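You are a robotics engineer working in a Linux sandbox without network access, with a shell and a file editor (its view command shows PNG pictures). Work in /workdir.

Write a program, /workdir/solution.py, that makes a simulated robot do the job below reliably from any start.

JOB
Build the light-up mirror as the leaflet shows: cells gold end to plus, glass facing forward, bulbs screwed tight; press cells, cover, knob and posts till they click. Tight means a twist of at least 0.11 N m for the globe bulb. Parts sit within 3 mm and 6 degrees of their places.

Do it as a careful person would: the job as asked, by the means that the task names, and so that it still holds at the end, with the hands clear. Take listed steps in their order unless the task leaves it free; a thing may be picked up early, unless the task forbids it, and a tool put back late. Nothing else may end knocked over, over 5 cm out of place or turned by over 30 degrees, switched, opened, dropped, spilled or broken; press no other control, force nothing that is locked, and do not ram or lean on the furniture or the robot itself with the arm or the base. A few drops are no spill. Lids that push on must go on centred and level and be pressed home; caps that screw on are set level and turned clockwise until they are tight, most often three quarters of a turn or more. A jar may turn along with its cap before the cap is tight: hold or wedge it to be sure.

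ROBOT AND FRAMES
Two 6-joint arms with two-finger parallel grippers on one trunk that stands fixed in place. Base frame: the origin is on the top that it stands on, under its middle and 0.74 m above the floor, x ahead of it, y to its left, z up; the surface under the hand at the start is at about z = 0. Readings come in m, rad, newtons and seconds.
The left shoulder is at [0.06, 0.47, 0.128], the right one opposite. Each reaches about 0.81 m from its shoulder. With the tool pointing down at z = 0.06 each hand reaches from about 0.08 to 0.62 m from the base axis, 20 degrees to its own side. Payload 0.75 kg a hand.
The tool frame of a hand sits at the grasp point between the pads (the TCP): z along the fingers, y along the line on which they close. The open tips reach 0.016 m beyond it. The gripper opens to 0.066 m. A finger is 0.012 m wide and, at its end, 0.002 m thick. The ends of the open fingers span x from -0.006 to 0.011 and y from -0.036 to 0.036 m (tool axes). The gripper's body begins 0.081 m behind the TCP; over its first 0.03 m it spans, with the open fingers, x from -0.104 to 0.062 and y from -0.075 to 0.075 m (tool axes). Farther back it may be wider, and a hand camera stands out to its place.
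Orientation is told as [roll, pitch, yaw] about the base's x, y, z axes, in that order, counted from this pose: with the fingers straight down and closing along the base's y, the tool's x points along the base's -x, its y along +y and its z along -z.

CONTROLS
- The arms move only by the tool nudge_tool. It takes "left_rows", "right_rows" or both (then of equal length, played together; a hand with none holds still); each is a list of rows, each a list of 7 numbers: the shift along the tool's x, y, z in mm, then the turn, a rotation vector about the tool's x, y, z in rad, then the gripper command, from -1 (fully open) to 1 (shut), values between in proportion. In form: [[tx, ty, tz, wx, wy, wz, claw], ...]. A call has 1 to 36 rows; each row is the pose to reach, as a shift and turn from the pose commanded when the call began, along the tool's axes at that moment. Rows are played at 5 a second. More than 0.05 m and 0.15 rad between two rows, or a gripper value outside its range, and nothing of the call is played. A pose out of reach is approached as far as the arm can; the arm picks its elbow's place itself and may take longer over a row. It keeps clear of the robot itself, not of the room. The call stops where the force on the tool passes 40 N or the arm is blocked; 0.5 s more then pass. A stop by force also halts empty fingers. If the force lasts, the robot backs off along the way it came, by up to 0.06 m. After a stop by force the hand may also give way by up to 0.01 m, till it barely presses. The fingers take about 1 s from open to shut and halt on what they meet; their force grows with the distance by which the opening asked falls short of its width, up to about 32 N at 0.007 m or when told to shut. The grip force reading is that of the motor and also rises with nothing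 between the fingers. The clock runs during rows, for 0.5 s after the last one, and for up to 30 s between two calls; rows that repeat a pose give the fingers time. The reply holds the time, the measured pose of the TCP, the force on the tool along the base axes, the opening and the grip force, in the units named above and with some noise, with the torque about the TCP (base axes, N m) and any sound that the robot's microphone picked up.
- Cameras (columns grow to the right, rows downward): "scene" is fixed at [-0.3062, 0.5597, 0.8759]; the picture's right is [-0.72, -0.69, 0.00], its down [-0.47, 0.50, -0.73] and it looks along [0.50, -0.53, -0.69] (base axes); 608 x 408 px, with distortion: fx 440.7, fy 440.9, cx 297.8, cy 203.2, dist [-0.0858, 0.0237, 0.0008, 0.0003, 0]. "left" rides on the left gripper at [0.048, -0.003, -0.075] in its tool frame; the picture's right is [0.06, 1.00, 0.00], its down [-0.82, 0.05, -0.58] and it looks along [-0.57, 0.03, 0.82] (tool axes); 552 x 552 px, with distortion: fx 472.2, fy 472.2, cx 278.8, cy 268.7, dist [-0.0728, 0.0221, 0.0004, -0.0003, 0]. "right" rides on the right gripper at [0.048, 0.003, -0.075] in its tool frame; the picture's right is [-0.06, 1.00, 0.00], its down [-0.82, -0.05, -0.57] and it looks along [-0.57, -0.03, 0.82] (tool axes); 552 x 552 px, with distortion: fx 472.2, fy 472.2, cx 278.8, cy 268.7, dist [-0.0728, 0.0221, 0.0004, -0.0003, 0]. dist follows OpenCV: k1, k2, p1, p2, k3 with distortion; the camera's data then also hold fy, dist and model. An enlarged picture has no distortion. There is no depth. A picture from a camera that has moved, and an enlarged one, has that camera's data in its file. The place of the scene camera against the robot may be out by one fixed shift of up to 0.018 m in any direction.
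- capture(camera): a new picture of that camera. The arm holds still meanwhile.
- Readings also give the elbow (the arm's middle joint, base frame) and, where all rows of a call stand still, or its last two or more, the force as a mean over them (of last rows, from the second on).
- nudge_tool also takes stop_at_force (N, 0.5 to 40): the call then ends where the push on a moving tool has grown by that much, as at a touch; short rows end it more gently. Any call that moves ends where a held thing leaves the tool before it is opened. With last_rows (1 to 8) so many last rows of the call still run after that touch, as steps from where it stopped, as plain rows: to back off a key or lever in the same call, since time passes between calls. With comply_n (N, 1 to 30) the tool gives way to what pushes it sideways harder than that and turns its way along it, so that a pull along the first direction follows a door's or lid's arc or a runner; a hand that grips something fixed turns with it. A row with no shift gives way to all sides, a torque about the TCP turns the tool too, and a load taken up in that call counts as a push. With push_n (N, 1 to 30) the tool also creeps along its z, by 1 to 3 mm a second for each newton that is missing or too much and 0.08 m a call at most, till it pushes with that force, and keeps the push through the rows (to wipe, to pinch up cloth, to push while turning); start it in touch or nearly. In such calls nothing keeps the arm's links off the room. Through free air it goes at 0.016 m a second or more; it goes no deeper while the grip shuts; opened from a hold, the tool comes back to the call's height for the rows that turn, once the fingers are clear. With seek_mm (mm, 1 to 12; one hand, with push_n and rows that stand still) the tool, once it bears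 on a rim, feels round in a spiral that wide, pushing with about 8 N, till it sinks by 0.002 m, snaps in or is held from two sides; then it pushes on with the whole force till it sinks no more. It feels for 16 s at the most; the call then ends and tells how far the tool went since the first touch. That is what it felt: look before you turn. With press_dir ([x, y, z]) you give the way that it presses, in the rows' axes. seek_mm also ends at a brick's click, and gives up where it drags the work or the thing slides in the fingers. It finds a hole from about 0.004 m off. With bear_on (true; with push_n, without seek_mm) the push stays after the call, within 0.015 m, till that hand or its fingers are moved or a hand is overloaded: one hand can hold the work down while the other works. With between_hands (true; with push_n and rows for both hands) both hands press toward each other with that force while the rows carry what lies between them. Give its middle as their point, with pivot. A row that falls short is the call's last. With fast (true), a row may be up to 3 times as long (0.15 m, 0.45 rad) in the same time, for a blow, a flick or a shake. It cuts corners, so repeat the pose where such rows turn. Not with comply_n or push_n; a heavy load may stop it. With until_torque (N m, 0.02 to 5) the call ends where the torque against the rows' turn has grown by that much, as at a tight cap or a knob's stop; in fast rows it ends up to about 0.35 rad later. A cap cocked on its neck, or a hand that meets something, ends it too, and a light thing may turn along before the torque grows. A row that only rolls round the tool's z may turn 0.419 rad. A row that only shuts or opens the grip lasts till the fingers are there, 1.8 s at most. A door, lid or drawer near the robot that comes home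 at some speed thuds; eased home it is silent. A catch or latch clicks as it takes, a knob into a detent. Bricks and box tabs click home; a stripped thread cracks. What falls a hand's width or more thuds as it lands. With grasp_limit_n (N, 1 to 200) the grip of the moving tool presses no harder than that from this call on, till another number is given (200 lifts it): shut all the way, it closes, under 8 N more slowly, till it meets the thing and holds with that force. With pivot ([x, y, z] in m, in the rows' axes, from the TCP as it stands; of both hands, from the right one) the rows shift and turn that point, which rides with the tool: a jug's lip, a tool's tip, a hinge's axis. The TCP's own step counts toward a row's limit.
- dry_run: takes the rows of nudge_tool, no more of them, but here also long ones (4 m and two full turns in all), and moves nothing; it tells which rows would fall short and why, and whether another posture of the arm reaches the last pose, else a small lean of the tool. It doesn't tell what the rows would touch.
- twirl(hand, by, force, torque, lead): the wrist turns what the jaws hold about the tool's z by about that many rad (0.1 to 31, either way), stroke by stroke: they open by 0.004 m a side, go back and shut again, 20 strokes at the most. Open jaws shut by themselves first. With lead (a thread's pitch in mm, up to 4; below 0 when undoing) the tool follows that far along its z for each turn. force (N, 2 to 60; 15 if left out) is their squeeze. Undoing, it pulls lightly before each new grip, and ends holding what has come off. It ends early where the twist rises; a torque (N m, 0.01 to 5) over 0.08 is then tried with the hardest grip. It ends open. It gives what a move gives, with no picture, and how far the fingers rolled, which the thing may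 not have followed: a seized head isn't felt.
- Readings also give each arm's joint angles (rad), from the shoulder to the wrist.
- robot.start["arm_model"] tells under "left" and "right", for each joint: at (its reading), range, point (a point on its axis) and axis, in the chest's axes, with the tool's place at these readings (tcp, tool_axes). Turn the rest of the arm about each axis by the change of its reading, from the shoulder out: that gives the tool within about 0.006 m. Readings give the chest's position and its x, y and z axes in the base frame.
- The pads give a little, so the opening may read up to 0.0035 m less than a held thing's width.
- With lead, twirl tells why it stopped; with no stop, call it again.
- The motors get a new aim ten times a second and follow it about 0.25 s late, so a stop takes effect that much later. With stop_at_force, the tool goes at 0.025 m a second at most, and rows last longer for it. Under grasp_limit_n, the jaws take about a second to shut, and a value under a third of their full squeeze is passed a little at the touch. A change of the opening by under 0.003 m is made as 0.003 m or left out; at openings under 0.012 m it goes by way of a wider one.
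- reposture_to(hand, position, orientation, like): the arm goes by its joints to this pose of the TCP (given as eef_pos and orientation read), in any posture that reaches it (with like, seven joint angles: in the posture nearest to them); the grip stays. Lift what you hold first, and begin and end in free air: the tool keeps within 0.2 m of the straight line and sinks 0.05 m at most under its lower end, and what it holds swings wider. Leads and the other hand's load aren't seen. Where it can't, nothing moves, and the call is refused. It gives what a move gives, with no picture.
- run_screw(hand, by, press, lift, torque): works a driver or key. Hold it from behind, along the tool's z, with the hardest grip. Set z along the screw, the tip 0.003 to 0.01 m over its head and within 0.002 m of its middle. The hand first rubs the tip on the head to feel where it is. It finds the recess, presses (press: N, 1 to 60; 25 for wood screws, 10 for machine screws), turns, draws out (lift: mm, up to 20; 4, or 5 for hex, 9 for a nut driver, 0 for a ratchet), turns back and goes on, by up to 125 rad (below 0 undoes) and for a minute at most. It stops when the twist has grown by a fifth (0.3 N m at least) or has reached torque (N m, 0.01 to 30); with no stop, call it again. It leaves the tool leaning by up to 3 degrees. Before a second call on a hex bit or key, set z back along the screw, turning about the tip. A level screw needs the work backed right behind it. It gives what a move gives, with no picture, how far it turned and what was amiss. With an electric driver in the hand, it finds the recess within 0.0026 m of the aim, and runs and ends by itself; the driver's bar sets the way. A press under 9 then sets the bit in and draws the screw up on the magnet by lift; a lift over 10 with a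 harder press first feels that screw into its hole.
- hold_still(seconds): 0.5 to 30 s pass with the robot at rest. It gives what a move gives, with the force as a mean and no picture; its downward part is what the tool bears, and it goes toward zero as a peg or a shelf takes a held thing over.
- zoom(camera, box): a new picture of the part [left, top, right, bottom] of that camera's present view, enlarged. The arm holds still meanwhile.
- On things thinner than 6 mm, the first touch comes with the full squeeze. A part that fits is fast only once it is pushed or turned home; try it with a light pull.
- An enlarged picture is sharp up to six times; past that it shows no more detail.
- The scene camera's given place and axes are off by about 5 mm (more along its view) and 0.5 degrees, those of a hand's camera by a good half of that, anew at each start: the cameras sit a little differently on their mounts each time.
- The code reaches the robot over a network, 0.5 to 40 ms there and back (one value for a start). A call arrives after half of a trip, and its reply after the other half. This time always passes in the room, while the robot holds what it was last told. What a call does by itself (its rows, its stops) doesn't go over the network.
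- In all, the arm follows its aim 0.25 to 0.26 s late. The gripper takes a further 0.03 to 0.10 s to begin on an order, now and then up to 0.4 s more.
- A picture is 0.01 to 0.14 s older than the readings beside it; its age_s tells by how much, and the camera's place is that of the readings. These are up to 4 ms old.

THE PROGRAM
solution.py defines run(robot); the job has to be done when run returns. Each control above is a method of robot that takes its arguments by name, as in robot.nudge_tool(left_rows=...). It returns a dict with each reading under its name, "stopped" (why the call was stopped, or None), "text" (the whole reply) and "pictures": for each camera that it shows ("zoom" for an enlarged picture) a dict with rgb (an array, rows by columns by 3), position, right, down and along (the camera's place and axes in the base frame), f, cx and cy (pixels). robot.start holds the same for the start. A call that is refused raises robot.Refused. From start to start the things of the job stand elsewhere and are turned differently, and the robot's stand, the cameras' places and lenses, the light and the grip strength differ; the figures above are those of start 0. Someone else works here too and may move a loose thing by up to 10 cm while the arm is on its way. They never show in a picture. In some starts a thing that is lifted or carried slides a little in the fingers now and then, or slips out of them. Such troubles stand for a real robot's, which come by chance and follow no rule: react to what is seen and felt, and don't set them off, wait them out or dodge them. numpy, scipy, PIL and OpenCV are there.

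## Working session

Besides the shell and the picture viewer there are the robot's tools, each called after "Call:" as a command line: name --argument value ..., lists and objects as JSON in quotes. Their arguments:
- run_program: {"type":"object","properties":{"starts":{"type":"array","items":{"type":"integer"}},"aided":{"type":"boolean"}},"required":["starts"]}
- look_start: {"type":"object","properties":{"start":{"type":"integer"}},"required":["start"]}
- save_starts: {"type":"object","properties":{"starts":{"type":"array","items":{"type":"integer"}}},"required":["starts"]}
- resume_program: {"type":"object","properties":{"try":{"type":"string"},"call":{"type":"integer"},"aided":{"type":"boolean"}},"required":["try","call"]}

Start 0 reads:
clock: 0.0
left_eef_pos: [0.3954, 0.4714, 0.2032]
left_orientation: [0.002, 0.014, 0.0]
left_ft_force: [0.7, -0.3, -0.1]
left_wrist_torque: [-0.05, 0.01, 0.0]
left_width: 0.066
left_gripper_force: 0.1
left_joint angles: [-0.002, -0.066, 0.0, 1.731, -0.002, 1.491, -0.003]
left_elbow: [0.099, 0.4699, 0.431]
right_eef_pos: [0.2969, -0.4408, 0.3436]
right_orientation: [-0.001, 0.012, 0.0]
right_ft_force: [-0.1, 0.5, 1.0]
right_wrist_torque: [0.01, -0.03, 0.0]
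right_width: 0.066
right_gripper_force: 0.1
right_joint angles: [0.122, -0.318, 0.0, 1.508, 0.0, 1.967, 0.12]
right_elbow: [0.0231, -0.4753, 0.4321]
chest position: [0.0001, -0.0002, 0.1279]
chest axes: [[1.0, 0.0004, 0.0], [-0.0004, 1.0, 0.0], [0.0, 0.0, 1.0]]
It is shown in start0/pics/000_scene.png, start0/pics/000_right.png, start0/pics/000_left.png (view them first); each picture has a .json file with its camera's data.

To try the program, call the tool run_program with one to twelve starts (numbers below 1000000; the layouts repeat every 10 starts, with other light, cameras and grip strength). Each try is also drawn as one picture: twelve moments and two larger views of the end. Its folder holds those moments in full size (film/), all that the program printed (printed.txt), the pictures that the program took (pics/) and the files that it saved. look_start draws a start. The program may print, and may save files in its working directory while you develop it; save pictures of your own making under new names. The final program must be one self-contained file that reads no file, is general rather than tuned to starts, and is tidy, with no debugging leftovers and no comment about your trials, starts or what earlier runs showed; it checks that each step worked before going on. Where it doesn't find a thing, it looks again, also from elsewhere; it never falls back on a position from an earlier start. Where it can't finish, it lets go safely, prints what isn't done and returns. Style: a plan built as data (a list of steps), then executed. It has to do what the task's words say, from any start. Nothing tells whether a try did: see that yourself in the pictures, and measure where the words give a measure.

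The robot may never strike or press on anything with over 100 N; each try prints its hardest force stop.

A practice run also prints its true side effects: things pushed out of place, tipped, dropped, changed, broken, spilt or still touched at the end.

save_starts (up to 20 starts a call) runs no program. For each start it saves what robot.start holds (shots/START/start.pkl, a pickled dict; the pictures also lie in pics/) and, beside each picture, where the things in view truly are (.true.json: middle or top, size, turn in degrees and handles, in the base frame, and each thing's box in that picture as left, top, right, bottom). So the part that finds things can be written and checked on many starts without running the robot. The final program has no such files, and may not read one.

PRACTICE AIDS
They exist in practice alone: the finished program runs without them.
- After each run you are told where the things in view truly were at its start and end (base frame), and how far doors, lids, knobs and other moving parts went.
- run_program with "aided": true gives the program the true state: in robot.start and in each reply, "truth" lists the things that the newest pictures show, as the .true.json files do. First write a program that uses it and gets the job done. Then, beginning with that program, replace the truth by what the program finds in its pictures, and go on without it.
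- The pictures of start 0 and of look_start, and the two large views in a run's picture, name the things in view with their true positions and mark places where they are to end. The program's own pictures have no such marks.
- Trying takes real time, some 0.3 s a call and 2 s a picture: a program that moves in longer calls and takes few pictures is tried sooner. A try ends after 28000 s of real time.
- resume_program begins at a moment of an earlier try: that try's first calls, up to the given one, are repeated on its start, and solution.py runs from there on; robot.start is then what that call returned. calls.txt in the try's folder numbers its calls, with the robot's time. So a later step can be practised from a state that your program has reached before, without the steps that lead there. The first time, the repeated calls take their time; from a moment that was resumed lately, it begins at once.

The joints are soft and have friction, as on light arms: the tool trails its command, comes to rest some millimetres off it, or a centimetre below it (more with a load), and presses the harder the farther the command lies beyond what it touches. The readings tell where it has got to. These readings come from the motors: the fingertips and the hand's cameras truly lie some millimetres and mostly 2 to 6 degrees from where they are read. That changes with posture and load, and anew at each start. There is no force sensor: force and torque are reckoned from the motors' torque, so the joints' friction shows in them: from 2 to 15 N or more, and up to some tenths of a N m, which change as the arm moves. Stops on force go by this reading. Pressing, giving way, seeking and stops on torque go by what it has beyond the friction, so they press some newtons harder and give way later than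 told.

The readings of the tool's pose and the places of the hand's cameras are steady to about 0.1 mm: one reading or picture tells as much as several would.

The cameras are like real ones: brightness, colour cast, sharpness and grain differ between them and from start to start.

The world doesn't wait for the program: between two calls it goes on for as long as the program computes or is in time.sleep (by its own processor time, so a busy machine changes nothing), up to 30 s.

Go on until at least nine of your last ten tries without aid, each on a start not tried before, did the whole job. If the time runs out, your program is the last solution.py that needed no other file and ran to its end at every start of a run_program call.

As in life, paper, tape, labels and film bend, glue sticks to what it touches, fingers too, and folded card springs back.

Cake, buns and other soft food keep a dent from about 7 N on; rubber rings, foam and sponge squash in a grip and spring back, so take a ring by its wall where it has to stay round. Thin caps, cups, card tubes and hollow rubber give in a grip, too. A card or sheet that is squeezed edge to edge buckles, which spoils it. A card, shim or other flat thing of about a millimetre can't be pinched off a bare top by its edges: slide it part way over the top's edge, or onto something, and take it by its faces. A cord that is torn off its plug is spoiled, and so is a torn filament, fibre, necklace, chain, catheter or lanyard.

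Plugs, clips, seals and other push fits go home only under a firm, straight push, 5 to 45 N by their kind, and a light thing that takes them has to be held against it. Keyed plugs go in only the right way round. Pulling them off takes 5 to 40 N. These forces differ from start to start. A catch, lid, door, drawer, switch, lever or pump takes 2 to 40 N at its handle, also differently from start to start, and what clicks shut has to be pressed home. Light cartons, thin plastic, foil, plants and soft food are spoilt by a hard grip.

```bash
cd /workdir; ls -laR . | head -50; cat start0/pics/*.json; nproc; free -g
```

```text
.:
total 16
drwxr-xr-x  4 agent agent 4096 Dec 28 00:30 .
drwxr-xr-x 22 root  root  4096 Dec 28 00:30 ..
drwxr-xr-x  2 agent agent 4096 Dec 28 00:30 pics
drwxr-xr-x  3 agent agent 4096 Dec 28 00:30 start0

./pics:
total 8
drwxr-xr-x 2 agent agent 4096 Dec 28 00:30 .
drwxr-xr-x 4 agent agent 4096 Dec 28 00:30 ..

./start0:
total 12
drwxr-xr-x 3 agent agent 4096 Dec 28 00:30 .
drwxr-xr-x 4 agent agent 4096 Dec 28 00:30 ..
drwxr-xr-x 2 agent agent 4096 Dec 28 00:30 pics

./start0/pics:
total 1052
drwxr-xr-x 2 agent agent   4096 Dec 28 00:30 .
drwxr-xr-x 3 agent agent   4096 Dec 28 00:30 ..
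-rw-r--r-- 1 agent agent    276 Jan  1  1970 000_left.json
-rw-r--r-- 1 agent agent 289948 Jan  1  1970 000_left.png
-rw-r--r-- 1 agent agent    278 Jan  1  1970 000_right.json
-rw-r--r-- 1 agent agent 353526 Jan  1  1970 000_right.png
-rw-r--r-- 1 agent agent    276 Jan  1  1970 000_scene.json
-rw-r--r-- 1 agent agent 407700 Jan  1  1970 000_scene.png
{"position": [0.3495, 0.4685, 0.2794], "right": [-0.0605, 0.9982, 0.002], "down": [0.8246, 0.0488, 0.5636], "along": [0.5625, 0.0358, -0.8261], "f": 472.2, "cx": 278.8, "cy": 268.7, "fy": 472.2, "dist": [-0.0728, 0.0221, 0.0004, -0.0003, 0], "model": "radial", "age_s": 0.096}{"position": [0.2495, -0.4374, 0.4186], "right": [0.0589, 0.9983, -0.003], "down": [0.8241, -0.047, 0.5645], "along": [0.5634, -0.0358, -0.8254], "f": 472.2, "cx": 278.8, "cy": 268.7, "fy": 472.2, "dist": [-0.0728, 0.0221, 0.0004, -0.0003, 0], "model": "radial", "age_s": 0.081}{"position": [-0.3062, 0.5597, 0.8759], "right": [-0.7238, -0.69, 0.0], "down": [-0.4741, 0.4973, -0.7266], "along": [0.5014, -0.5259, -0.6871], "f": 440.7, "cx": 297.8, "cy": 203.2, "fy": 440.9, "dist": [-0.0858, 0.0237, 0.0008, 0.0003, 0], "model": "radial", "age_s": 0.105}2
               total        used        free      shared  buff/cache   available
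Mem:               3           0           3           0           0           3
Swap:              0           0           0
```

View /workdir/start0/pics/000_scene.png

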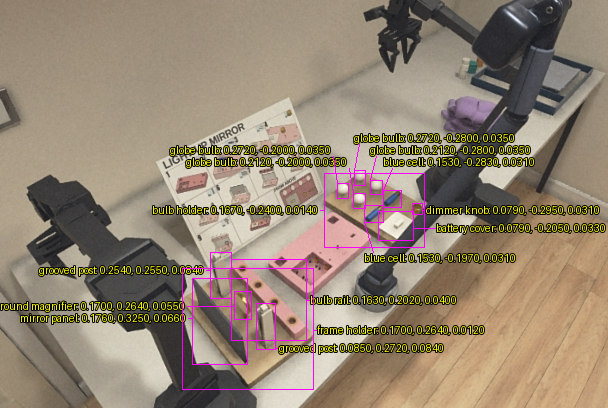

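View /workdir/start0/pics/000_right.png

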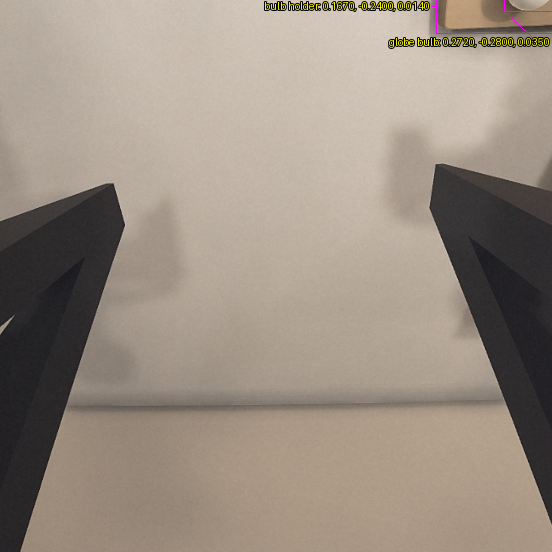

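View /workdir/start0/pics/000_left.png

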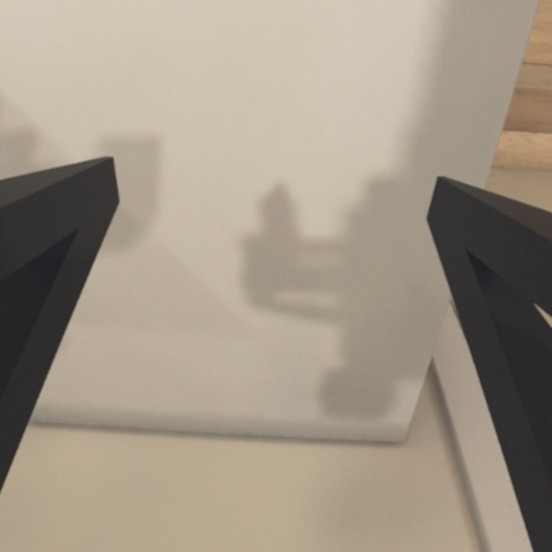

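Call:
save_starts --starts '[0,1,2,3,4,5,6,7,8,9]'

```text
shots/0: start.pkl, pics/000_scene.true.json, pics/000_right.true.json, pics/000_left.true.json
shots/1: start.pkl, pics/000_scene.true.json, pics/000_right.true.json, pics/000_left.true.json
shots/2: start.pkl, pics/000_scene.true.json, pics/000_right.true.json, pics/000_left.true.json
shots/3: start.pkl, pics/000_scene.true.json, pics/000_right.true.json, pics/000_left.true.json
shots/4: start.pkl, pics/000_scene.true.json, pics/000_right.true.json, pics/000_left.true.json
shots/5: start.pkl, pics/000_scene.true.json, pics/000_right.true.json, pics/000_left.true.json
shots/6: start.pkl, pics/000_scene.true.json, pics/000_right.true.json, pics/000_left.true.json
shots/7: start.pkl, pics/000_scene.true.json, pics/000_right.true.json, pics/000_left.true.json
shots/8: start.pkl, pics/000_scene.true.json, pics/000_right.true.json, pics/000_left.true.json
shots/9: start.pkl, pics/000_scene.true.json, pics/000_right.true.json, pics/000_left.true.json
```

```bash
cd /workdir; cat shots/0/pics/000_scene.true.json; echo; python3 -c "
import pickle
d=pickle.load(open('shots/0/start.pkl','rb'))
for k,v in d.items():
    if k=='pictures':
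        for kk,vv in v.items(): print(kk,{a:(b.shape if hasattr(b,'shape') else b) for a,b in vv.items()})
    else: print(k,':',v)
"; python3 --version; pip list 2>/dev/null
```

```text
{"time_s": 0.0, "things": [{"name": "mirror panel", "centre": [0.176, 0.325, 0.066], "size": [0.184, 0.006, 0.119], "yaw": -6.0, "tilt": 0, "foot_top_z": [0.006, 0.125], "box": [192, 278, 247, 364]}, {"name": "bulb rail", "centre": [0.163, 0.202, 0.04], "size": [0.244, 0.032, 0.031], "yaw": -6.0, "tilt": 0, "foot_top_z": [0.024, 0.055], "box": [231, 259, 306, 340]}, {"name": "round magnifier", "centre": [0.17, 0.264, 0.055], "size": [0.056, 0.008, 0.098], "yaw": -6.0, "tilt": 0, "foot_top_z": [0.006, 0.104], "box": [234, 291, 251, 319]}, {"name": "blue cell", "centre": [0.153, -0.197, 0.031], "size": [0.065, 0.018, 0.018], "yaw": -90.0, "tilt": 10, "foot_top_z": [0.02, 0.041], "box": [364, 205, 383, 222]}, {"name": "blue cell", "centre": [0.153, -0.283, 0.031], "size": [0.065, 0.018, 0.018], "yaw": -90.0, "tilt": 10, "foot_top_z": [0.02, 0.041], "box": [383, 190, 401, 207]}, {"name": "battery cover", "centre": [0.079, -0.205, 0.033], "size": [0.086, 0.074, 0.022], "yaw": -90.0, "tilt": 0, "foot_top_z": [0.022, 0.044], "box": [378, 211, 413, 240]}, {"name": "dimmer knob", "centre": [0.079, -0.295, 0.031], "size": [0.026, 0.026, 0.017], "yaw": -90.0, "tilt": 0, "foot_top_z": [0.022, 0.039], "box": [412, 203, 422, 214]}, {"name": "grooved post", "centre": [0.085, 0.272, 0.084], "size": [0.024, 0.02, 0.155], "yaw": -96.0, "tilt": 0, "foot_top_z": [0.006, 0.161], "box": [256, 303, 275, 349]}, {"name": "grooved post", "centre": [0.254, 0.255, 0.084], "size": [0.024, 0.02, 0.155], "yaw": -96.0, "tilt": 0, "foot_top_z": [0.006, 0.161], "box": [210, 252, 231, 298]}, {"name": "globe bulb", "centre":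 [0.212, -0.2, 0.035], "size": [0.033, 0.033, 0.057], "yaw": -90.0, "tilt": 0, "foot_top_z": [0.006, 0.063], "box": [353, 193, 365, 208]}, {"name": "globe bulb", "centre": [0.212, -0.28, 0.035], "size": [0.033, 0.033, 0.057], "yaw": -90.0, "tilt": 0, "foot_top_z": [0.006, 0.063], "box": [370, 180, 382, 194]}, {"name": "globe bulb", "centre": [0.272, -0.2, 0.035], "size": [0.033, 0.033, 0.057], "yaw": -90.0, "tilt": 0, "foot_top_z": [0.006, 0.063], "box": [337, 183, 348, 198]}, {"name": "globe bulb", "centre": [0.272, -0.28, 0.035], "size": [0.033, 0.033, 0.057], "yaw": -90.0, "tilt": 0, "foot_top_z": [0.006, 0.063], "box": [354, 170, 365, 185]}, {"name": "frame holder", "centre": [0.17, 0.264, 0.012], "size": [0.176, 0.27, 0.024], "yaw": -96.0, "tilt": 0, "foot_top_z": [0.0, 0.024], "box": [182, 268, 313, 389]}, {"name": "bulb holder", "centre": [0.167, -0.24, 0.014], "size": [0.18, 0.27, 0.027], "yaw": -90.0, "tilt": 0, "foot_top_z": [0.0, 0.027], "box": [324, 173, 424, 247]}]}
stopped : None
text : clock: 0.0
left_eef_pos: [0.3954, 0.4714, 0.2032]
left_orientation: [0.002, 0.014, 0.0]
left_ft_force: [0.7, -0.3, -0.1]
left_wrist_torque: [-0.05, 0.01, 0.0]
left_width: 0.066
left_gripper_force: 0.1
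left_joint angles: [-0.002, -0.066, 0.0, 1.731, -0.002, 1.491, -0.003]
left_elbow: [0.099, 0.4699, 0.431]
right_eef_pos: [0.2969, -0.4408, 0.3436]
right_orientation: [-0.001, 0.012, 0.0]
right_ft_force: [-0.1, 0.5, 1.0]
right_wrist_torque: [0.01, -0.03, 0.0]
right_width: 0.066
right_gripper_force: 0.1
right_joint angles: [0.122, -0.318, 0.0, 1.508, 0.0, 1.967, 0.12]
right_elbow: [0.0231, -0.4753, 0.4321]
chest position: [0.0001, -0.0002, 0.1279]
chest axes: [[1.0, 0.0004, 0.0], [-0.0004, 1.0, 0.0], [0.0, 0.0, 1.0]]
clock : 0.0
left_eef_pos : [0.3954, 0.4714, 0.2032]
left_orientation : [0.002, 0.014, 0.0]
left_ft_force : [0.7, -0.3, -0.1]
left_wrist_torque : [-0.05, 0.01, 0.0]
left_width : 0.066
left_gripper_force : 0.1
left_joint angles : [-0.002, -0.066, 0.0, 1.731, -0.002, 1.491, -0.003]
left_elbow : [0.099, 0.4699, 0.431]
right_eef_pos : [0.2969, -0.4408, 0.3436]
right_orientation : [-0.001, 0.012, 0.0]
right_ft_force : [-0.1, 0.5, 1.0]
right_wrist_torque : [0.01, -0.03, 0.0]
right_width : 0.066
right_gripper_force : 0.1
right_joint angles : [0.122, -0.318, 0.0, 1.508, 0.0, 1.967, 0.12]
right_elbow : [0.0231, -0.4753, 0.4321]
chest position : [0.0001, -0.0002, 0.1279]
chest axes : [[1.0, 0.0004, 0.0], [-0.0004, 1.0, 0.0], [0.0, 0.0, 1.0]]
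scene {'position': (3,), 'right': (3,), 'down': (3,), 'along': (3,), 'f': 440.7, 'cx': 297.8, 'cy': 203.2, 'fy': 440.9, 'dist': (5,), 'model': 'radial', 'age_s': 0.105, 'rgb': (408, 608, 3)}
right {'position': (3,), 'right': (3,), 'down': (3,), 'along': (3,), 'f': 472.2, 'cx': 278.8, 'cy': 268.7, 'fy': 472.2, 'dist': (5,), 'model': 'radial', 'age_s': 0.081, 'rgb': (552, 552, 3)}
left {'position': (3,), 'right': (3,), 'down': (3,), 'along': (3,), 'f': 472.2, 'cx': 278.8, 'cy': 268.7, 'fy': 472.2, 'dist': (5,), 'model': 'radial', 'age_s': 0.096, 'rgb': (552, 552, 3)}
arm_model : {'left': {'at': [-0.00244, -0.06615, 0.0, 1.73154, -0.00192, 1.49069, -0.00262], 'range': [[-3.05433, 3.05433], [-1.81514, 1.22173], [0.0, 0.0], [0.03491, 3.10669], [-3.05433, 3.05433], [-1.8326, 2.19911], [-3.05433, 3.05433]], 'point': [[0.06, 0.47, -0.048], [0.06, 0.47, 0.0], [0.06, 0.47, 0.0], [0.0996, 0.4701, 0.3033], [0.2987, 0.4706, 0.2844], [0.3983, 0.4708, 0.275], [0.3967, 0.471, 0.1702]], 'axis': [[0.0, 0.0, -1.0], [-0.0025, 1.0, 0.0], [0.0, 0.0, 0.0], [-0.0025, 1.0, 0.0], [-0.9955, -0.0025, 0.0945], [-0.0023, 1.0, 0.0019], [0.0145, -0.0019, 0.9999]], 'slides': [False, False, False, False, False, False, False], 'tcp': [0.3954, 0.4712, 0.0752], 'tool_axes': [[-0.9999, -0.0004, 0.0137], [-0.0004, 1.0, 0.0019], [-0.0137, 0.0019, -0.9999]]}, 'right': {'at': [0.12252, -0.31852, 0.0, 1.50727, -0.00017, 1.96629, 0.12113], 'range': [[-3.05433, 3.05433], [-1.81514, 1.22173], [0.0, 0.0], [0.03491, 3.10669], [-3.05433, 3.05433], [-1.8326, 2.19911], [-3.05433, 3.05433]], 'point': [[0.06, -0.47, -0.048], [0.06, -0.47, 0.0], [0.06, -0.47, 0.0], [0.0229, -0.4746, 0.3036], [0.2071, -0.4519, 0.3781], [0.2992, -0.4405, 0.4154], [0.2978, -0.4407, 0.3107]], 'axis': [[0.0, 0.0, 1.0], [-0.1222, 0.9925, 0.0], [0.0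, 0.0, 0.0], [-0.1222, 0.9925, 0.0], [0.921, 0.1134, 0.3727], [-0.1221, 0.9925, -0.0002], [-0.0134, -0.0018, -0.9999]], 'slides': [False, False, False, False, False, False, False], 'tcp': [0.2966, -0.4409, 0.2157], 'tool_axes': [[-0.9999, -0.0005, 0.0126], [-0.0005, 1.0, -0.0018], [-0.0126, -0.0018, -0.9999]]}}
Python 3.13.15
```

```bash
cd /workdir; python3 -c "
import json
for s in range(10):
    d=json.load(open(f'shots/{s}/pics/000_scene.true.json'))
    print('---',s)
    for t in d['things']: print(t['name'],t['centre'],t['size'],t['yaw'],t['tilt'])
"; python3 -c "
import numpy, scipy, cv2, PIL; print(numpy.__version__, scipy.__version__, cv2.__version__, PIL.__version__)"; ls shots/0/pics; python3 -c "
import cv2, numpy as np
ims=[cv2.imread(f'shots/{s}/pics/000_scene.png') for s in range(10)]
cv2.imwrite('m1.png',np.vstack([np.hstack(ims[0:3]),np.hstack(ims[3:6]),np.hstack(ims[6:9])]))
"
```

```text
--- 0
mirror panel [0.176, 0.325, 0.066] [0.184, 0.006, 0.119] -6.0 0
bulb rail [0.163, 0.202, 0.04] [0.244, 0.032, 0.031] -6.0 0
round magnifier [0.17, 0.264, 0.055] [0.056, 0.008, 0.098] -6.0 0
blue cell [0.153, -0.197, 0.031] [0.065, 0.018, 0.018] -90.0 10
blue cell [0.153, -0.283, 0.031] [0.065, 0.018, 0.018] -90.0 10
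battery cover [0.079, -0.205, 0.033] [0.086, 0.074, 0.022] -90.0 0
dimmer knob [0.079, -0.295, 0.031] [0.026, 0.026, 0.017] -90.0 0
grooved post [0.085, 0.272, 0.084] [0.024, 0.02, 0.155] -96.0 0
grooved post [0.254, 0.255, 0.084] [0.024, 0.02, 0.155] -96.0 0
globe bulb [0.212, -0.2, 0.035] [0.033, 0.033, 0.057] -90.0 0
globe bulb [0.212, -0.28, 0.035] [0.033, 0.033, 0.057] -90.0 0
globe bulb [0.272, -0.2, 0.035] [0.033, 0.033, 0.057] -90.0 0
globe bulb [0.272, -0.28, 0.035] [0.033, 0.033, 0.057] -90.0 0
frame holder [0.17, 0.264, 0.012] [0.176, 0.27, 0.024] -96.0 0
bulb holder [0.167, -0.24, 0.014] [0.18, 0.27, 0.027] -90.0 0
--- 1
mirror panel [0.161, 0.341, 0.066] [0.184, 0.006, 0.119] 13.0 0
bulb rail [0.189, 0.22, 0.04] [0.244, 0.032, 0.031] 13.0 0
round magnifier [0.175, 0.28, 0.055] [0.056, 0.008, 0.098] 13.0 0
blue cell [0.158, -0.219, 0.031] [0.065, 0.018, 0.018] -92.0 10
blue cell [0.154, -0.305, 0.031] [0.065, 0.018, 0.018] -92.0 10
battery cover [0.083, -0.223, 0.033] [0.086, 0.074, 0.022] -92.0 0
dimmer knob [0.079, -0.313, 0.031] [0.026, 0.026, 0.017] -92.0 0
grooved post [0.092, 0.261, 0.084] [0.024, 0.02, 0.155] -77.0 0
grooved post [0.258, 0.299, 0.084] [0.024, 0.02, 0.155] -77.0 0
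globe bulb [0.216, -0.224, 0.035] [0.033, 0.033, 0.057] -92.0 0
globe bulb [0.213, -0.304, 0.035] [0.033, 0.033, 0.057] -92.0 0
globe bulb [0.276, -0.227, 0.035] [0.033, 0.033, 0.057] -92.0 0
globe bulb [0.273, -0.307, 0.035] [0.033, 0.033, 0.057] -92.0 0
frame holder [0.175, 0.28, 0.012] [0.176, 0.27, 0.024] -77.0 0
bulb holder [0.169, -0.262, 0.014] [0.18, 0.27, 0.027] -92.0 0
--- 2
mirror panel [0.184, 0.314, 0.066] [0.184, 0.006, 0.119] -6.0 0
bulb rail [0.171, 0.19, 0.04] [0.244, 0.032, 0.031] -6.0 0
round magnifier [0.178, 0.252, 0.055] [0.056, 0.008, 0.098] -6.0 0
blue cell [0.166, -0.229, 0.031] [0.065, 0.018, 0.018] -90.0 10
blue cell [0.165, -0.315, 0.031] [0.065, 0.018, 0.018] -90.0 10
battery cover [0.091, -0.237, 0.033] [0.086, 0.074, 0.022] -90.0 0
dimmer knob [0.091, -0.327, 0.031] [0.026, 0.026, 0.017] -90.0 0
grooved post [0.093, 0.261, 0.084] [0.024, 0.02, 0.155] -96.0 0
grooved post [0.262, 0.243, 0.084] [0.024, 0.02, 0.155] -96.0 0
globe bulb [0.224, -0.233, 0.035] [0.033, 0.033, 0.057] -90.0 0
globe bulb [0.224, -0.313, 0.035] [0.033, 0.033, 0.057] -90.0 0
globe bulb [0.284, -0.233, 0.035] [0.033, 0.033, 0.057] -90.0 0
globe bulb [0.284, -0.313, 0.035] [0.033, 0.033, 0.057] -90.0 0
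bulb holder [0.179, -0.272, 0.014] [0.18, 0.27, 0.027] -90.0 0
frame holder [0.178, 0.252, 0.012] [0.176, 0.27, 0.024] -96.0 0
--- 3
mirror panel [0.147, 0.311, 0.066] [0.184, 0.006, 0.119] 2.0 0
bulb rail [0.151, 0.187, 0.04] [0.244, 0.032, 0.031] 2.0 0
round magnifier [0.149, 0.249, 0.055] [0.056, 0.008, 0.098] 2.0 0
blue cell [0.163, -0.211, 0.031] [0.065, 0.018, 0.018] -96.0 10
blue cell [0.154, -0.297, 0.031] [0.065, 0.018, 0.018] -96.0 10
battery cover [0.088, -0.212, 0.033] [0.086, 0.074, 0.022] -96.0 0
dimmer knob [0.078, -0.301, 0.031] [0.026, 0.026, 0.017] -96.0 0
grooved post [0.064, 0.246, 0.084] [0.024, 0.02, 0.155] -88.0 0
grooved post [0.234, 0.251, 0.084] [0.024, 0.02, 0.155] -88.0 0
globe bulb [0.22, -0.22, 0.035] [0.033, 0.033, 0.057] -96.0 0
globe bulb [0.212, -0.3, 0.035] [0.033, 0.033, 0.057] -96.0 0
globe bulb [0.28, -0.227, 0.035] [0.033, 0.033, 0.057] -96.0 0
globe bulb [0.272, -0.306, 0.035] [0.033, 0.033, 0.057] -96.0 0
bulb holder [0.172, -0.256, 0.014] [0.18, 0.27, 0.027] -96.0 0
frame holder [0.149, 0.249, 0.012] [0.176, 0.27, 0.024] -88.0 0
--- 4
mirror panel [0.146, 0.301, 0.066] [0.184, 0.006, 0.119] -4.0 0
bulb rail [0.137, 0.177, 0.04] [0.244, 0.032, 0.031] -4.0 0
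round magnifier [0.141, 0.239, 0.055] [0.056, 0.008, 0.098] -4.0 0
blue cell [0.169, -0.218, 0.031] [0.065, 0.018, 0.018] -95.0 10
blue cell [0.162, -0.303, 0.031] [0.065, 0.018, 0.018] -95.0 10
battery cover [0.094, -0.219, 0.033] [0.086, 0.074, 0.022] -95.0 0
dimmer knob [0.087, -0.309, 0.031] [0.026, 0.026, 0.017] -95.0 0
grooved post [0.057, 0.245, 0.084] [0.024, 0.02, 0.155] -94.0 0
grooved post [0.226, 0.233, 0.084] [0.024, 0.02, 0.155] -94.0 0
globe bulb [0.227, -0.225, 0.035] [0.033, 0.033, 0.057] -95.0 0
globe bulb [0.22, -0.305, 0.035] [0.033, 0.033, 0.057] -95.0 0
globe bulb [0.287, -0.23, 0.035] [0.033, 0.033, 0.057] -95.0 0
globe bulb [0.28, -0.31, 0.035] [0.033, 0.033, 0.057] -95.0 0
bulb holder [0.179, -0.262, 0.014] [0.18, 0.27, 0.027] -95.0 0
frame holder [0.141, 0.239, 0.012] [0.176, 0.27, 0.024] -94.0 0
--- 5
mirror panel [0.155, 0.338, 0.066] [0.184, 0.006, 0.119] 16.0 0
bulb rail [0.189, 0.219, 0.04] [0.244, 0.032, 0.031] 16.0 0
round magnifier [0.172, 0.278, 0.055] [0.056, 0.008, 0.098] 16.0 0
blue cell [0.16, -0.224, 0.031] [0.065, 0.018, 0.018] -86.0 10
blue cell [0.167, -0.31, 0.031] [0.065, 0.018, 0.018] -86.0 10
battery cover [0.086, -0.238, 0.033] [0.086, 0.074, 0.022] -86.0 0
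dimmer knob [0.093, -0.327, 0.031] [0.026, 0.026, 0.017] -86.0 0
grooved post [0.09, 0.255, 0.084] [0.024, 0.02, 0.155] -74.0 0
grooved post [0.254, 0.302, 0.084] [0.024, 0.02, 0.155] -74.0 0
globe bulb [0.219, -0.222, 0.035] [0.033, 0.033, 0.057] -86.0 0
globe bulb [0.225, -0.302, 0.035] [0.033, 0.033, 0.057] -86.0 0
globe bulb [0.278, -0.218, 0.035] [0.033, 0.033, 0.057] -86.0 0
globe bulb [0.285, -0.298, 0.035] [0.033, 0.033, 0.057] -86.0 0
frame holder [0.172, 0.278, 0.012] [0.176, 0.27, 0.024] -74.0 0
bulb holder [0.177, -0.266, 0.014] [0.18, 0.27, 0.027] -86.0 0
mirror leaflet [0.439, -0.005, 0.133] [0.42, 0.193, 0.265] -90.0 0
--- 6
mirror panel [0.147, 0.334, 0.066] [0.184, 0.006, 0.119] 20.0 0
bulb rail [0.189, 0.217, 0.04] [0.244, 0.032, 0.031] 20.0 0
round magnifier [0.168, 0.275, 0.055] [0.056, 0.008, 0.098] 20.0 0
blue cell [0.168, -0.198, 0.031] [0.065, 0.018, 0.018] -94.0 10
blue cell [0.162, -0.284, 0.031] [0.065, 0.018, 0.018] -94.0 10
battery cover [0.093, -0.201, 0.033] [0.086, 0.074, 0.022] -94.0 0
dimmer knob [0.087, -0.29, 0.031] [0.026, 0.026, 0.017] -94.0 0
grooved post [0.088, 0.247, 0.084] [0.024, 0.02, 0.155] -70.0 0
grooved post [0.248, 0.304, 0.084] [0.024, 0.02, 0.155] -70.0 0
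globe bulb [0.226, -0.205, 0.035] [0.033, 0.033, 0.057] -94.0 0
globe bulb [0.221, -0.285, 0.035] [0.033, 0.033, 0.057] -94.0 0
globe bulb [0.286, -0.209, 0.035] [0.033, 0.033, 0.057] -94.0 0
globe bulb [0.28, -0.289, 0.035] [0.033, 0.033, 0.057] -94.0 0
bulb holder [0.179, -0.242, 0.014] [0.18, 0.27, 0.027] -94.0 0
frame holder [0.168, 0.275, 0.012] [0.176, 0.27, 0.024] -70.0 0
mirror leaflet [0.446, 0.006, 0.133] [0.42, 0.193, 0.265] -90.0 0
--- 7
mirror panel [0.17, 0.326, 0.066] [0.184, 0.006, 0.119] 4.0 0
bulb rail [0.18, 0.202, 0.04] [0.244, 0.032, 0.031] 4.0 0
round magnifier [0.175, 0.264, 0.055] [0.056, 0.008, 0.098] 4.0 0
blue cell [0.165, -0.209, 0.031] [0.065, 0.018, 0.018] -96.0 10
blue cell [0.156, -0.295, 0.031] [0.065, 0.018, 0.018] -96.0 10
battery cover [0.09, -0.21, 0.033] [0.086, 0.074, 0.022] -96.0 0
dimmer knob [0.081, -0.299, 0.031] [0.026, 0.026, 0.017] -96.0 0
grooved post [0.09, 0.257, 0.084] [0.024, 0.02, 0.155] -86.0 0
grooved post [0.26, 0.27, 0.084] [0.024, 0.02, 0.155] -86.0 0
globe bulb [0.223, -0.218, 0.035] [0.033, 0.033, 0.057] -96.0 0
globe bulb [0.215, -0.298, 0.035] [0.033, 0.033, 0.057] -96.0 0
globe bulb [0.283, -0.225, 0.035] [0.033, 0.033, 0.057] -96.0 0
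globe bulb [0.274, -0.304, 0.035] [0.033, 0.033, 0.057] -96.0 0
bulb holder [0.174, -0.254, 0.014] [0.18, 0.27, 0.027] -96.0 0
frame holder [0.175, 0.264, 0.012] [0.176, 0.27, 0.024] -86.0 0
--- 8
mirror panel [0.183, 0.333, 0.066] [0.184, 0.006, 0.119] -2.0 0
bulb rail [0.178, 0.209, 0.04] [0.244, 0.032, 0.031] -2.0 0
round magnifier [0.18, 0.271, 0.055] [0.056, 0.008, 0.098] -2.0 0
blue cell [0.163, -0.231, 0.031] [0.065, 0.018, 0.018] -89.0 10
blue cell [0.165, -0.317, 0.031] [0.065, 0.018, 0.018] -89.0 10
battery cover [0.089, -0.24, 0.033] [0.086, 0.074, 0.022] -89.0 0
dimmer knob [0.091, -0.33, 0.031] [0.026, 0.026, 0.017] -89.0 0
grooved post [0.096, 0.274, 0.084] [0.024, 0.02, 0.155] -92.0 0
grooved post [0.265, 0.268, 0.084] [0.024, 0.02, 0.155] -92.0 0
globe bulb [0.222, -0.232, 0.035] [0.033, 0.033, 0.057] -89.0 0
globe bulb [0.224, -0.312, 0.035] [0.033, 0.033, 0.057] -89.0 0
globe bulb [0.282, -0.231, 0.035] [0.033, 0.033, 0.057] -89.0 0
globe bulb [0.284, -0.311, 0.035] [0.033, 0.033, 0.057] -89.0 0
bulb holder [0.178, -0.273, 0.014] [0.18, 0.27, 0.027] -89.0 0
frame holder [0.18, 0.271, 0.012] [0.176, 0.27, 0.024] -92.0 0
--- 9
mirror panel [0.158, 0.306, 0.066] [0.184, 0.006, 0.119] -7.0 0
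bulb rail [0.143, 0.183, 0.04] [0.244, 0.032, 0.031] -7.0 0
round magnifier [0.151, 0.244, 0.055] [0.056, 0.008, 0.098] -7.0 0
blue cell [0.168, -0.224, 0.031] [0.065, 0.018, 0.018] -90.0 10
blue cell [0.168, -0.31, 0.031] [0.065, 0.018, 0.018] -90.0 10
battery cover [0.094, -0.231, 0.033] [0.086, 0.074, 0.022] -90.0 0
dimmer knob [0.093, -0.321, 0.031] [0.026, 0.026, 0.017] -90.0 0
grooved post [0.066, 0.254, 0.084] [0.024, 0.02, 0.155] -97.0 0
grooved post [0.235, 0.234, 0.084] [0.024, 0.02, 0.155] -97.0 0
globe bulb [0.227, -0.227, 0.035] [0.033, 0.033, 0.057] -90.0 0
globe bulb [0.226, -0.307, 0.035] [0.033, 0.033, 0.057] -90.0 0
globe bulb [0.287, -0.228, 0.035] [0.033, 0.033, 0.057] -90.0 0
globe bulb [0.286, -0.308, 0.035] [0.033, 0.033, 0.057] -90.0 0
bulb holder [0.182, -0.267, 0.014] [0.18, 0.27, 0.027] -90.0 0
frame holder [0.151, 0.244, 0.012] [0.176, 0.27, 0.024] -97.0 0
2.3.5 1.16.1 4.12.0 12.3.0
000_left.json
000_left.png
000_left.true.json
000_right.json
000_right.png
000_right.true.json
000_scene.json
000_scene.png
000_scene.true.json
```

View /workdir/m1.png

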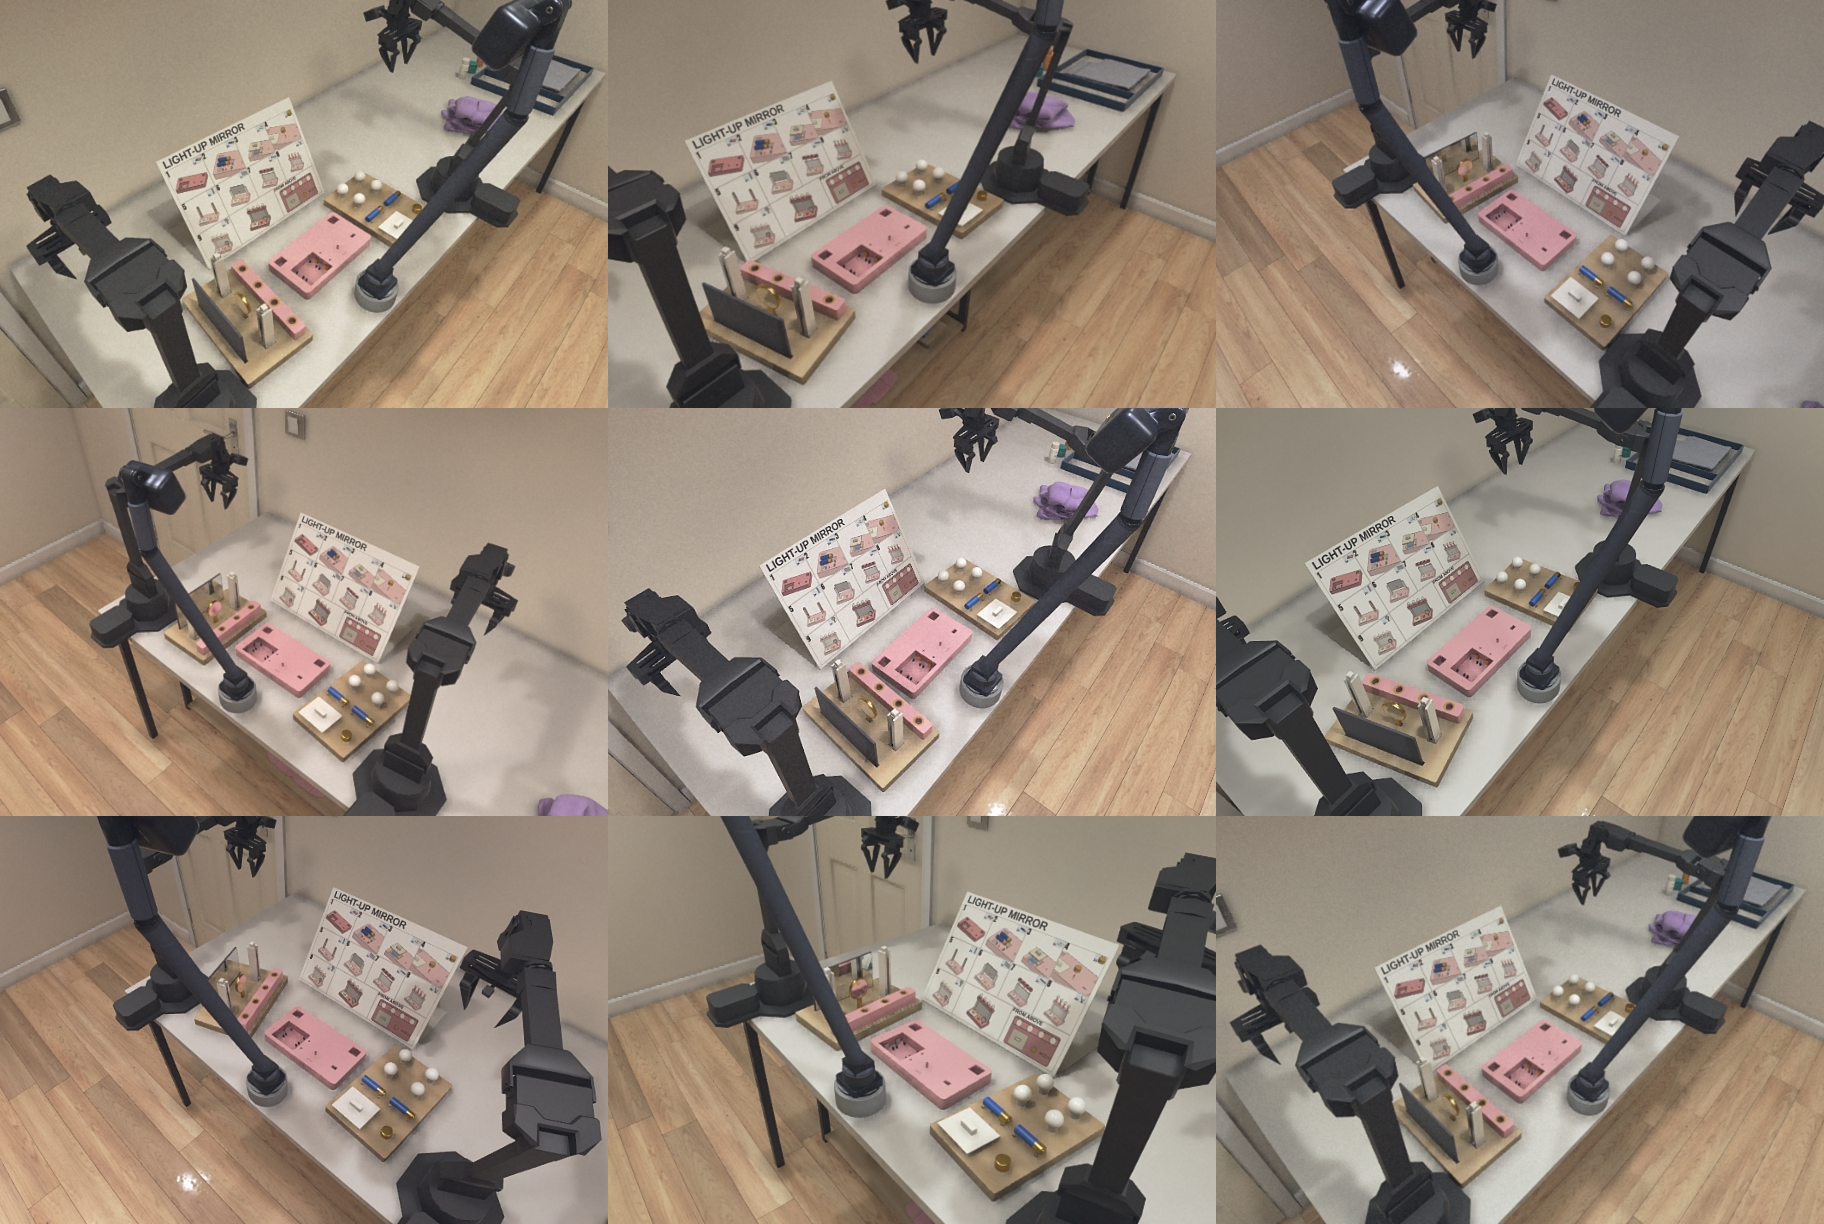

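```bash
cd /workdir; cat > solution.py <<'EOF'
import numpy as np, cv2, pickle
def proj(c,p):
    d=np.array(p)-c['position']
    z=d@c['along']
    return c['cx']+c['f']*(d@c['right'])/z, c['cy']+c['f']*(d@c['down'])/z
def run(robot):
    c=robot.start['pictures']['scene']
    print([m for m in dir(robot) if not m.startswith('_')])
    def z(p,r):
        u,v=proj(c,p)
        o=robot.zoom(camera='scene',box=[int(u-r),int(v-r),int(u+r),int(v+r)])
        print(o['text']); print({k:(v.shape if k=='rgb' else v) for k,v in o['pictures']['zoom'].items()})
    z([0.44,0,0.13],105)
    for y in (0.12,0,-0.12):
        for zz,x in ((0.19,0.45),(0.08,0.37)):
            z([x,y,zz],42)
    z([0.2,0,0.02],70)
    z([0.2,0.06,0.02],35)
    z([0.2,-0.06,0.02],35)
    z([0.17,-0.26,0.02],85)
    z([0.17,0.26,0.06],70)
EOF
```

```text
(no output)
```

Call:
run_program --starts '[7]' --aided true

```text
start 7: the program ran to its end; ended at 0 s after 12 calls; force stops 0; side effects: none; picture: runs/002_start7/film.png
truly, at the start (base frame, m): mirror panel middle [0.17, 0.326, 0.066], turned 4.0 degrees; bulb rail middle [0.18, 0.202, 0.04], turned 4.0 degrees; round magnifier middle [0.175, 0.264, 0.055], turned 4.0 degrees; blue cell middle [0.165, -0.209, 0.031], turned -96.0 degrees; blue cell middle [0.156, -0.295, 0.031], turned -96.0 degrees; battery cover middle [0.09, -0.21, 0.033], turned -96.0 degrees; dimmer knob middle [0.081, -0.299, 0.031], turned -96.0 degrees; grooved post middle [0.09, 0.257, 0.084], turned -86.0 degrees; grooved post middle [0.26, 0.27, 0.084], turned -86.0 degrees; globe bulb middle [0.223, -0.218, 0.035], turned -96.0 degrees; globe bulb middle [0.215, -0.298, 0.035], turned -96.0 degrees; globe bulb middle [0.283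, -0.225, 0.035], turned -96.0 degrees; globe bulb middle [0.274, -0.304, 0.035], turned -96.0 degrees; bulb holder middle [0.174, -0.254, 0.014], turned -96.0 degrees; frame holder middle [0.175, 0.264, 0.012], turned -86.0 degrees
truly, at the end (base frame, m): mirror panel middle [0.17, 0.326, 0.066], turned 4.0 degrees; bulb rail middle [0.18, 0.202, 0.04], turned 4.0 degrees; round magnifier middle [0.175, 0.264, 0.055], turned 4.0 degrees; blue cell middle [0.165, -0.209, 0.031], turned -96.0 degrees; blue cell middle [0.156, -0.295, 0.031], turned -96.0 degrees; battery cover middle [0.09, -0.21, 0.033], turned -96.0 degrees; dimmer knob middle [0.081, -0.299, 0.031], turned -96.0 degrees; grooved post middle [0.09, 0.257, 0.084], turned -86.0 degrees; grooved post middle [0.26, 0.27, 0.084], turned -86.0 degrees; globe bulb middle [0.223, -0.218, 0.035], turned -96.0 degrees; globe bulb middle [0.215, -0.298, 0.035], turned -96.0 degrees; globe bulb middle [0.283, -0.225, 0.035], turned -96.0 degrees; globe bulb middle [0.274, -0.304, 0.035], turned -96.0 degrees; bulb holder middle [0.174, -0.254, 0.014], turned -96.0 degrees; frame holder middle [0.175, 0.264, 0.012], turned -86.0 degrees
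, 'cy': 530.6, 'age_s': 0.062, 'rgb': (410, 608, 3)}
4.85 times; it has an f, cx and cy of its own
{'position': array([-0.3616, -0.6172,  0.6548]), 'right': array([ 0.7811, -0.6243,  0.    ]), 'down': array([-0.3408, -0.4264, -0.8379]), 'along': array([ 0.5231,  0.6545, -0.5458]), 'f': 2339.0, 'cx': -91.8, 'cy': 274.2, 'age_s': 0.102, 'rgb': (410, 608, 3)}
4.79 times; it has an f, cx and cy of its own
{'position': array([-0.3616, -0.6172,  0.6548]), 'right': array([ 0.7811, -0.6243,  0.    ]), 'down': array([-0.3408, -0.4264, -0.8379]), 'along': array([ 0.5231,  0.6545, -0.5458]), 'f': 2310.8, 'cx': -448.5, 'cy': 439.5, 'age_s': 0.065, 'rgb': (410, 608, 3)}
4.83 times; it has an f, cx and cy of its own
{'position': array([-0.3616, -0.6172,  0.6548]), 'right': array([ 0.7811, -0.6243,  0.    ]), 'down': array([-0.3408, -0.4264, -0.8379]), 'along': array([ 0.5231,  0.6545, -0.5458]), 'f': 2329.5, 'cx': -295.1, 'cy': 162.0, 'age_s': 0.048, 'rgb': (410, 608, 3)}
2.91 times; it has an f, cx and cy of its own
{'position': array([-0.3616, -0.6172,  0.6548]), 'right': array([ 0.7811, -0.6243,  0.    ]), 'down': array([-0.3408, -0.4264, -0.8379]), 'along': array([ 0.5231,  0.6545, -0.5458]), 'f': 1405.1, 'cx': 232.9, 'cy': 102.7, 'age_s': 0.078, 'rgb': (410, 608, 3)}
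5.84 times; it has an f, cx and cy of its own
{'position': array([-0.3616, -0.6172,  0.6548]), 'right': array([ 0.7811, -0.6243,  0.    ]), 'down': array([-0.3408, -0.4264, -0.8379]), 'along': array([ 0.5231,  0.6545, -0.5458]), 'f': 2820.6, 'cx': 267.7, 'cy': 71.2, 'age_s': 0.051, 'rgb': (410, 608, 3)}
5.83 times; it has an f, cx and cy of its own
{'position': array([-0.3616, -0.6172,  0.6548]), 'right': array([ 0.7811, -0.6243,  0.    ]), 'down': array([-0.3408, -0.4264, -0.8379]), 'along': array([ 0.5231,  0.6545, -0.5458]), 'f': 2813.7, 'cx': 51.3, 'cy': -80.7, 'age_s': 0.081, 'rgb': (410, 608, 3)}
2.34 times; it has an f, cx and cy of its own
{'position': array([-0.3616, -0.6172,  0.6548]), 'right': array([ 0.7811, -0.6243,  0.    ]), 'down': array([-0.3408, -0.4264, -0.8379]), 'along': array([ 0.5231,  0.6545, -0.5458]), 'f': 1130.5, 'cx': 47.1, 'cy': -60.4, 'age_s': 0.064, 'rgb': (410, 608, 3)}
2.90 times; it has an f, cx and cy of its own
{'position': array([-0.3616, -0.6172,  0.6548]), 'right': array([ 0.7811, -0.6243,  0.    ]), 'down': array([-0.3408, -0.4264, -0.8379]), 'along': array([ 0.5231,  0.6545, -0.5458]), 'f': 1400.9, 'cx': 464.5, 'cy': 275.9, 'age_s': 0.094, 'rgb': (410, 608, 3)}
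```

```bash
cd /workdir; ls -R runs/002_start7; head -c 1200 runs/002_start7/printed.txt; cat runs/002_start7/calls.txt | head; python3 -c "
import cv2, numpy as np,glob
f=sorted(glob.glob('runs/002_start7/pics/*zoom*.png'));print(f)
ims=[cv2.resize(cv2.imread(x),(608,410)) for x in f]
cv2.imwrite('m1.png',np.vstack([np.hstack([ims[1],ims[3],ims[5]]),np.hstack([ims[2],ims[4],ims[6]])]))
cv2.imwrite('m2.png',np.vstack([np.hstack([ims[0],ims[7],ims[8]]),np.hstack([ims[9],ims[10],ims[11]])]))
"
```

```text
runs/002_start7:
calls.txt
film
film.png
pics
printed.txt
solution.py

runs/002_start7/film:
00_0s.png
01_0s.png
02_0s.png
03_0s.png
04_0s.png
05_0s.png
06_0s.png
07_0s.png
08_0s.png
09_0s.png
10_0s.png
11_0s.png

runs/002_start7/pics:
000_left.json
000_left.png
000_right.json
000_right.png
000_scene.json
000_scene.png
001_zoom.json
001_zoom.png
002_zoom.json
002_zoom.png
003_zoom.json
003_zoom.png
004_zoom.json
004_zoom.png
005_zoom.json
005_zoom.png
006_zoom.json
006_zoom.png
007_zoom.json
007_zoom.png
008_zoom.json
008_zoom.png
009_zoom.json
009_zoom.png
010_zoom.json
010_zoom.png
011_zoom.json
011_zoom.png
012_zoom.json
012_zoom.png
['Refused', 'start']
1.91 times; it has an f, cx and cy of its own
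{'position': array([-0.3616, -0.6172,  0.6548]), 'right': array([ 0.7811, -0.6243,  0.    ]), 'down': array([-0.3408, -0.4264, -0.8379]), 'along': array([ 0.5231,  0.6545, -0.5458]), 'f': 921.8, 'cx': 100.2, 'cy': 287.8, 'age_s': 0.076, 'rgb': (410, 608, 3)}
4.80 times; it has an f, cx and cy of its own
{'position': array([-0.3616, -0.6172,  0.6548]), 'right': array([ 0.7811, -0.6243,  0.    ]), 'down': array([-0.3408, -0.4264, -0.8379]), 'along': array([ 0.5231,  0.6545, -0.5458]), 'f': 2317.8, 'cx': -45.9, 'cy': 612.5, 'age_s': 0.049, 'rgb': (410, 608, 3)}
4.86 times; it has an f, cx and cy of its own
{'position': array([-0.3616, -0.6172,  0.6548]), 'right': array([ 0.7811, -0.6243,  0.    ]), 'down': array([-0.3408, -0.4264, -0.8379]), 'along': array([ 0.5231,  0.6545, -0.5458]), 'f': 2343.8, 'cx': 83.4, 'cy': 371.6, 'age_s': 0.089, 'rgb': (410, 608, 3)}
4.80 times; it has an f, cx and cy of its own
{'position': array([-0.3616, -0.6172,  0.6548]), 'right': array([ 0.7811, -0.6243,  0.    ]), 'down': array([-0.3408, -0.4264, -0.8379]), 'along': array([ 0.5231,  0.6545, -0.5458]), 'f': 2315.4, 'cx': -229.7, 'cy': 51 0.1 s zoom
2 0.1 s zoom
3 0.1 s zoom
4 0.2 s zoom
5 0.2 s zoom
6 0.2 s zoom
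7 0.3 s zoom
8 0.3 s zoom
9 0.4 s zoom
10 0.4 s zoom
['runs/002_start7/pics/001_zoom.png', 'runs/002_start7/pics/002_zoom.png', 'runs/002_start7/pics/003_zoom.png', 'runs/002_start7/pics/004_zoom.png', 'runs/002_start7/pics/005_zoom.png', 'runs/002_start7/pics/006_zoom.png', 'runs/002_start7/pics/007_zoom.png', 'runs/002_start7/pics/008_zoom.png', 'runs/002_start7/pics/009_zoom.png', 'runs/002_start7/pics/010_zoom.png', 'runs/002_start7/pics/011_zoom.png', 'runs/002_start7/pics/012_zoom.png']
```

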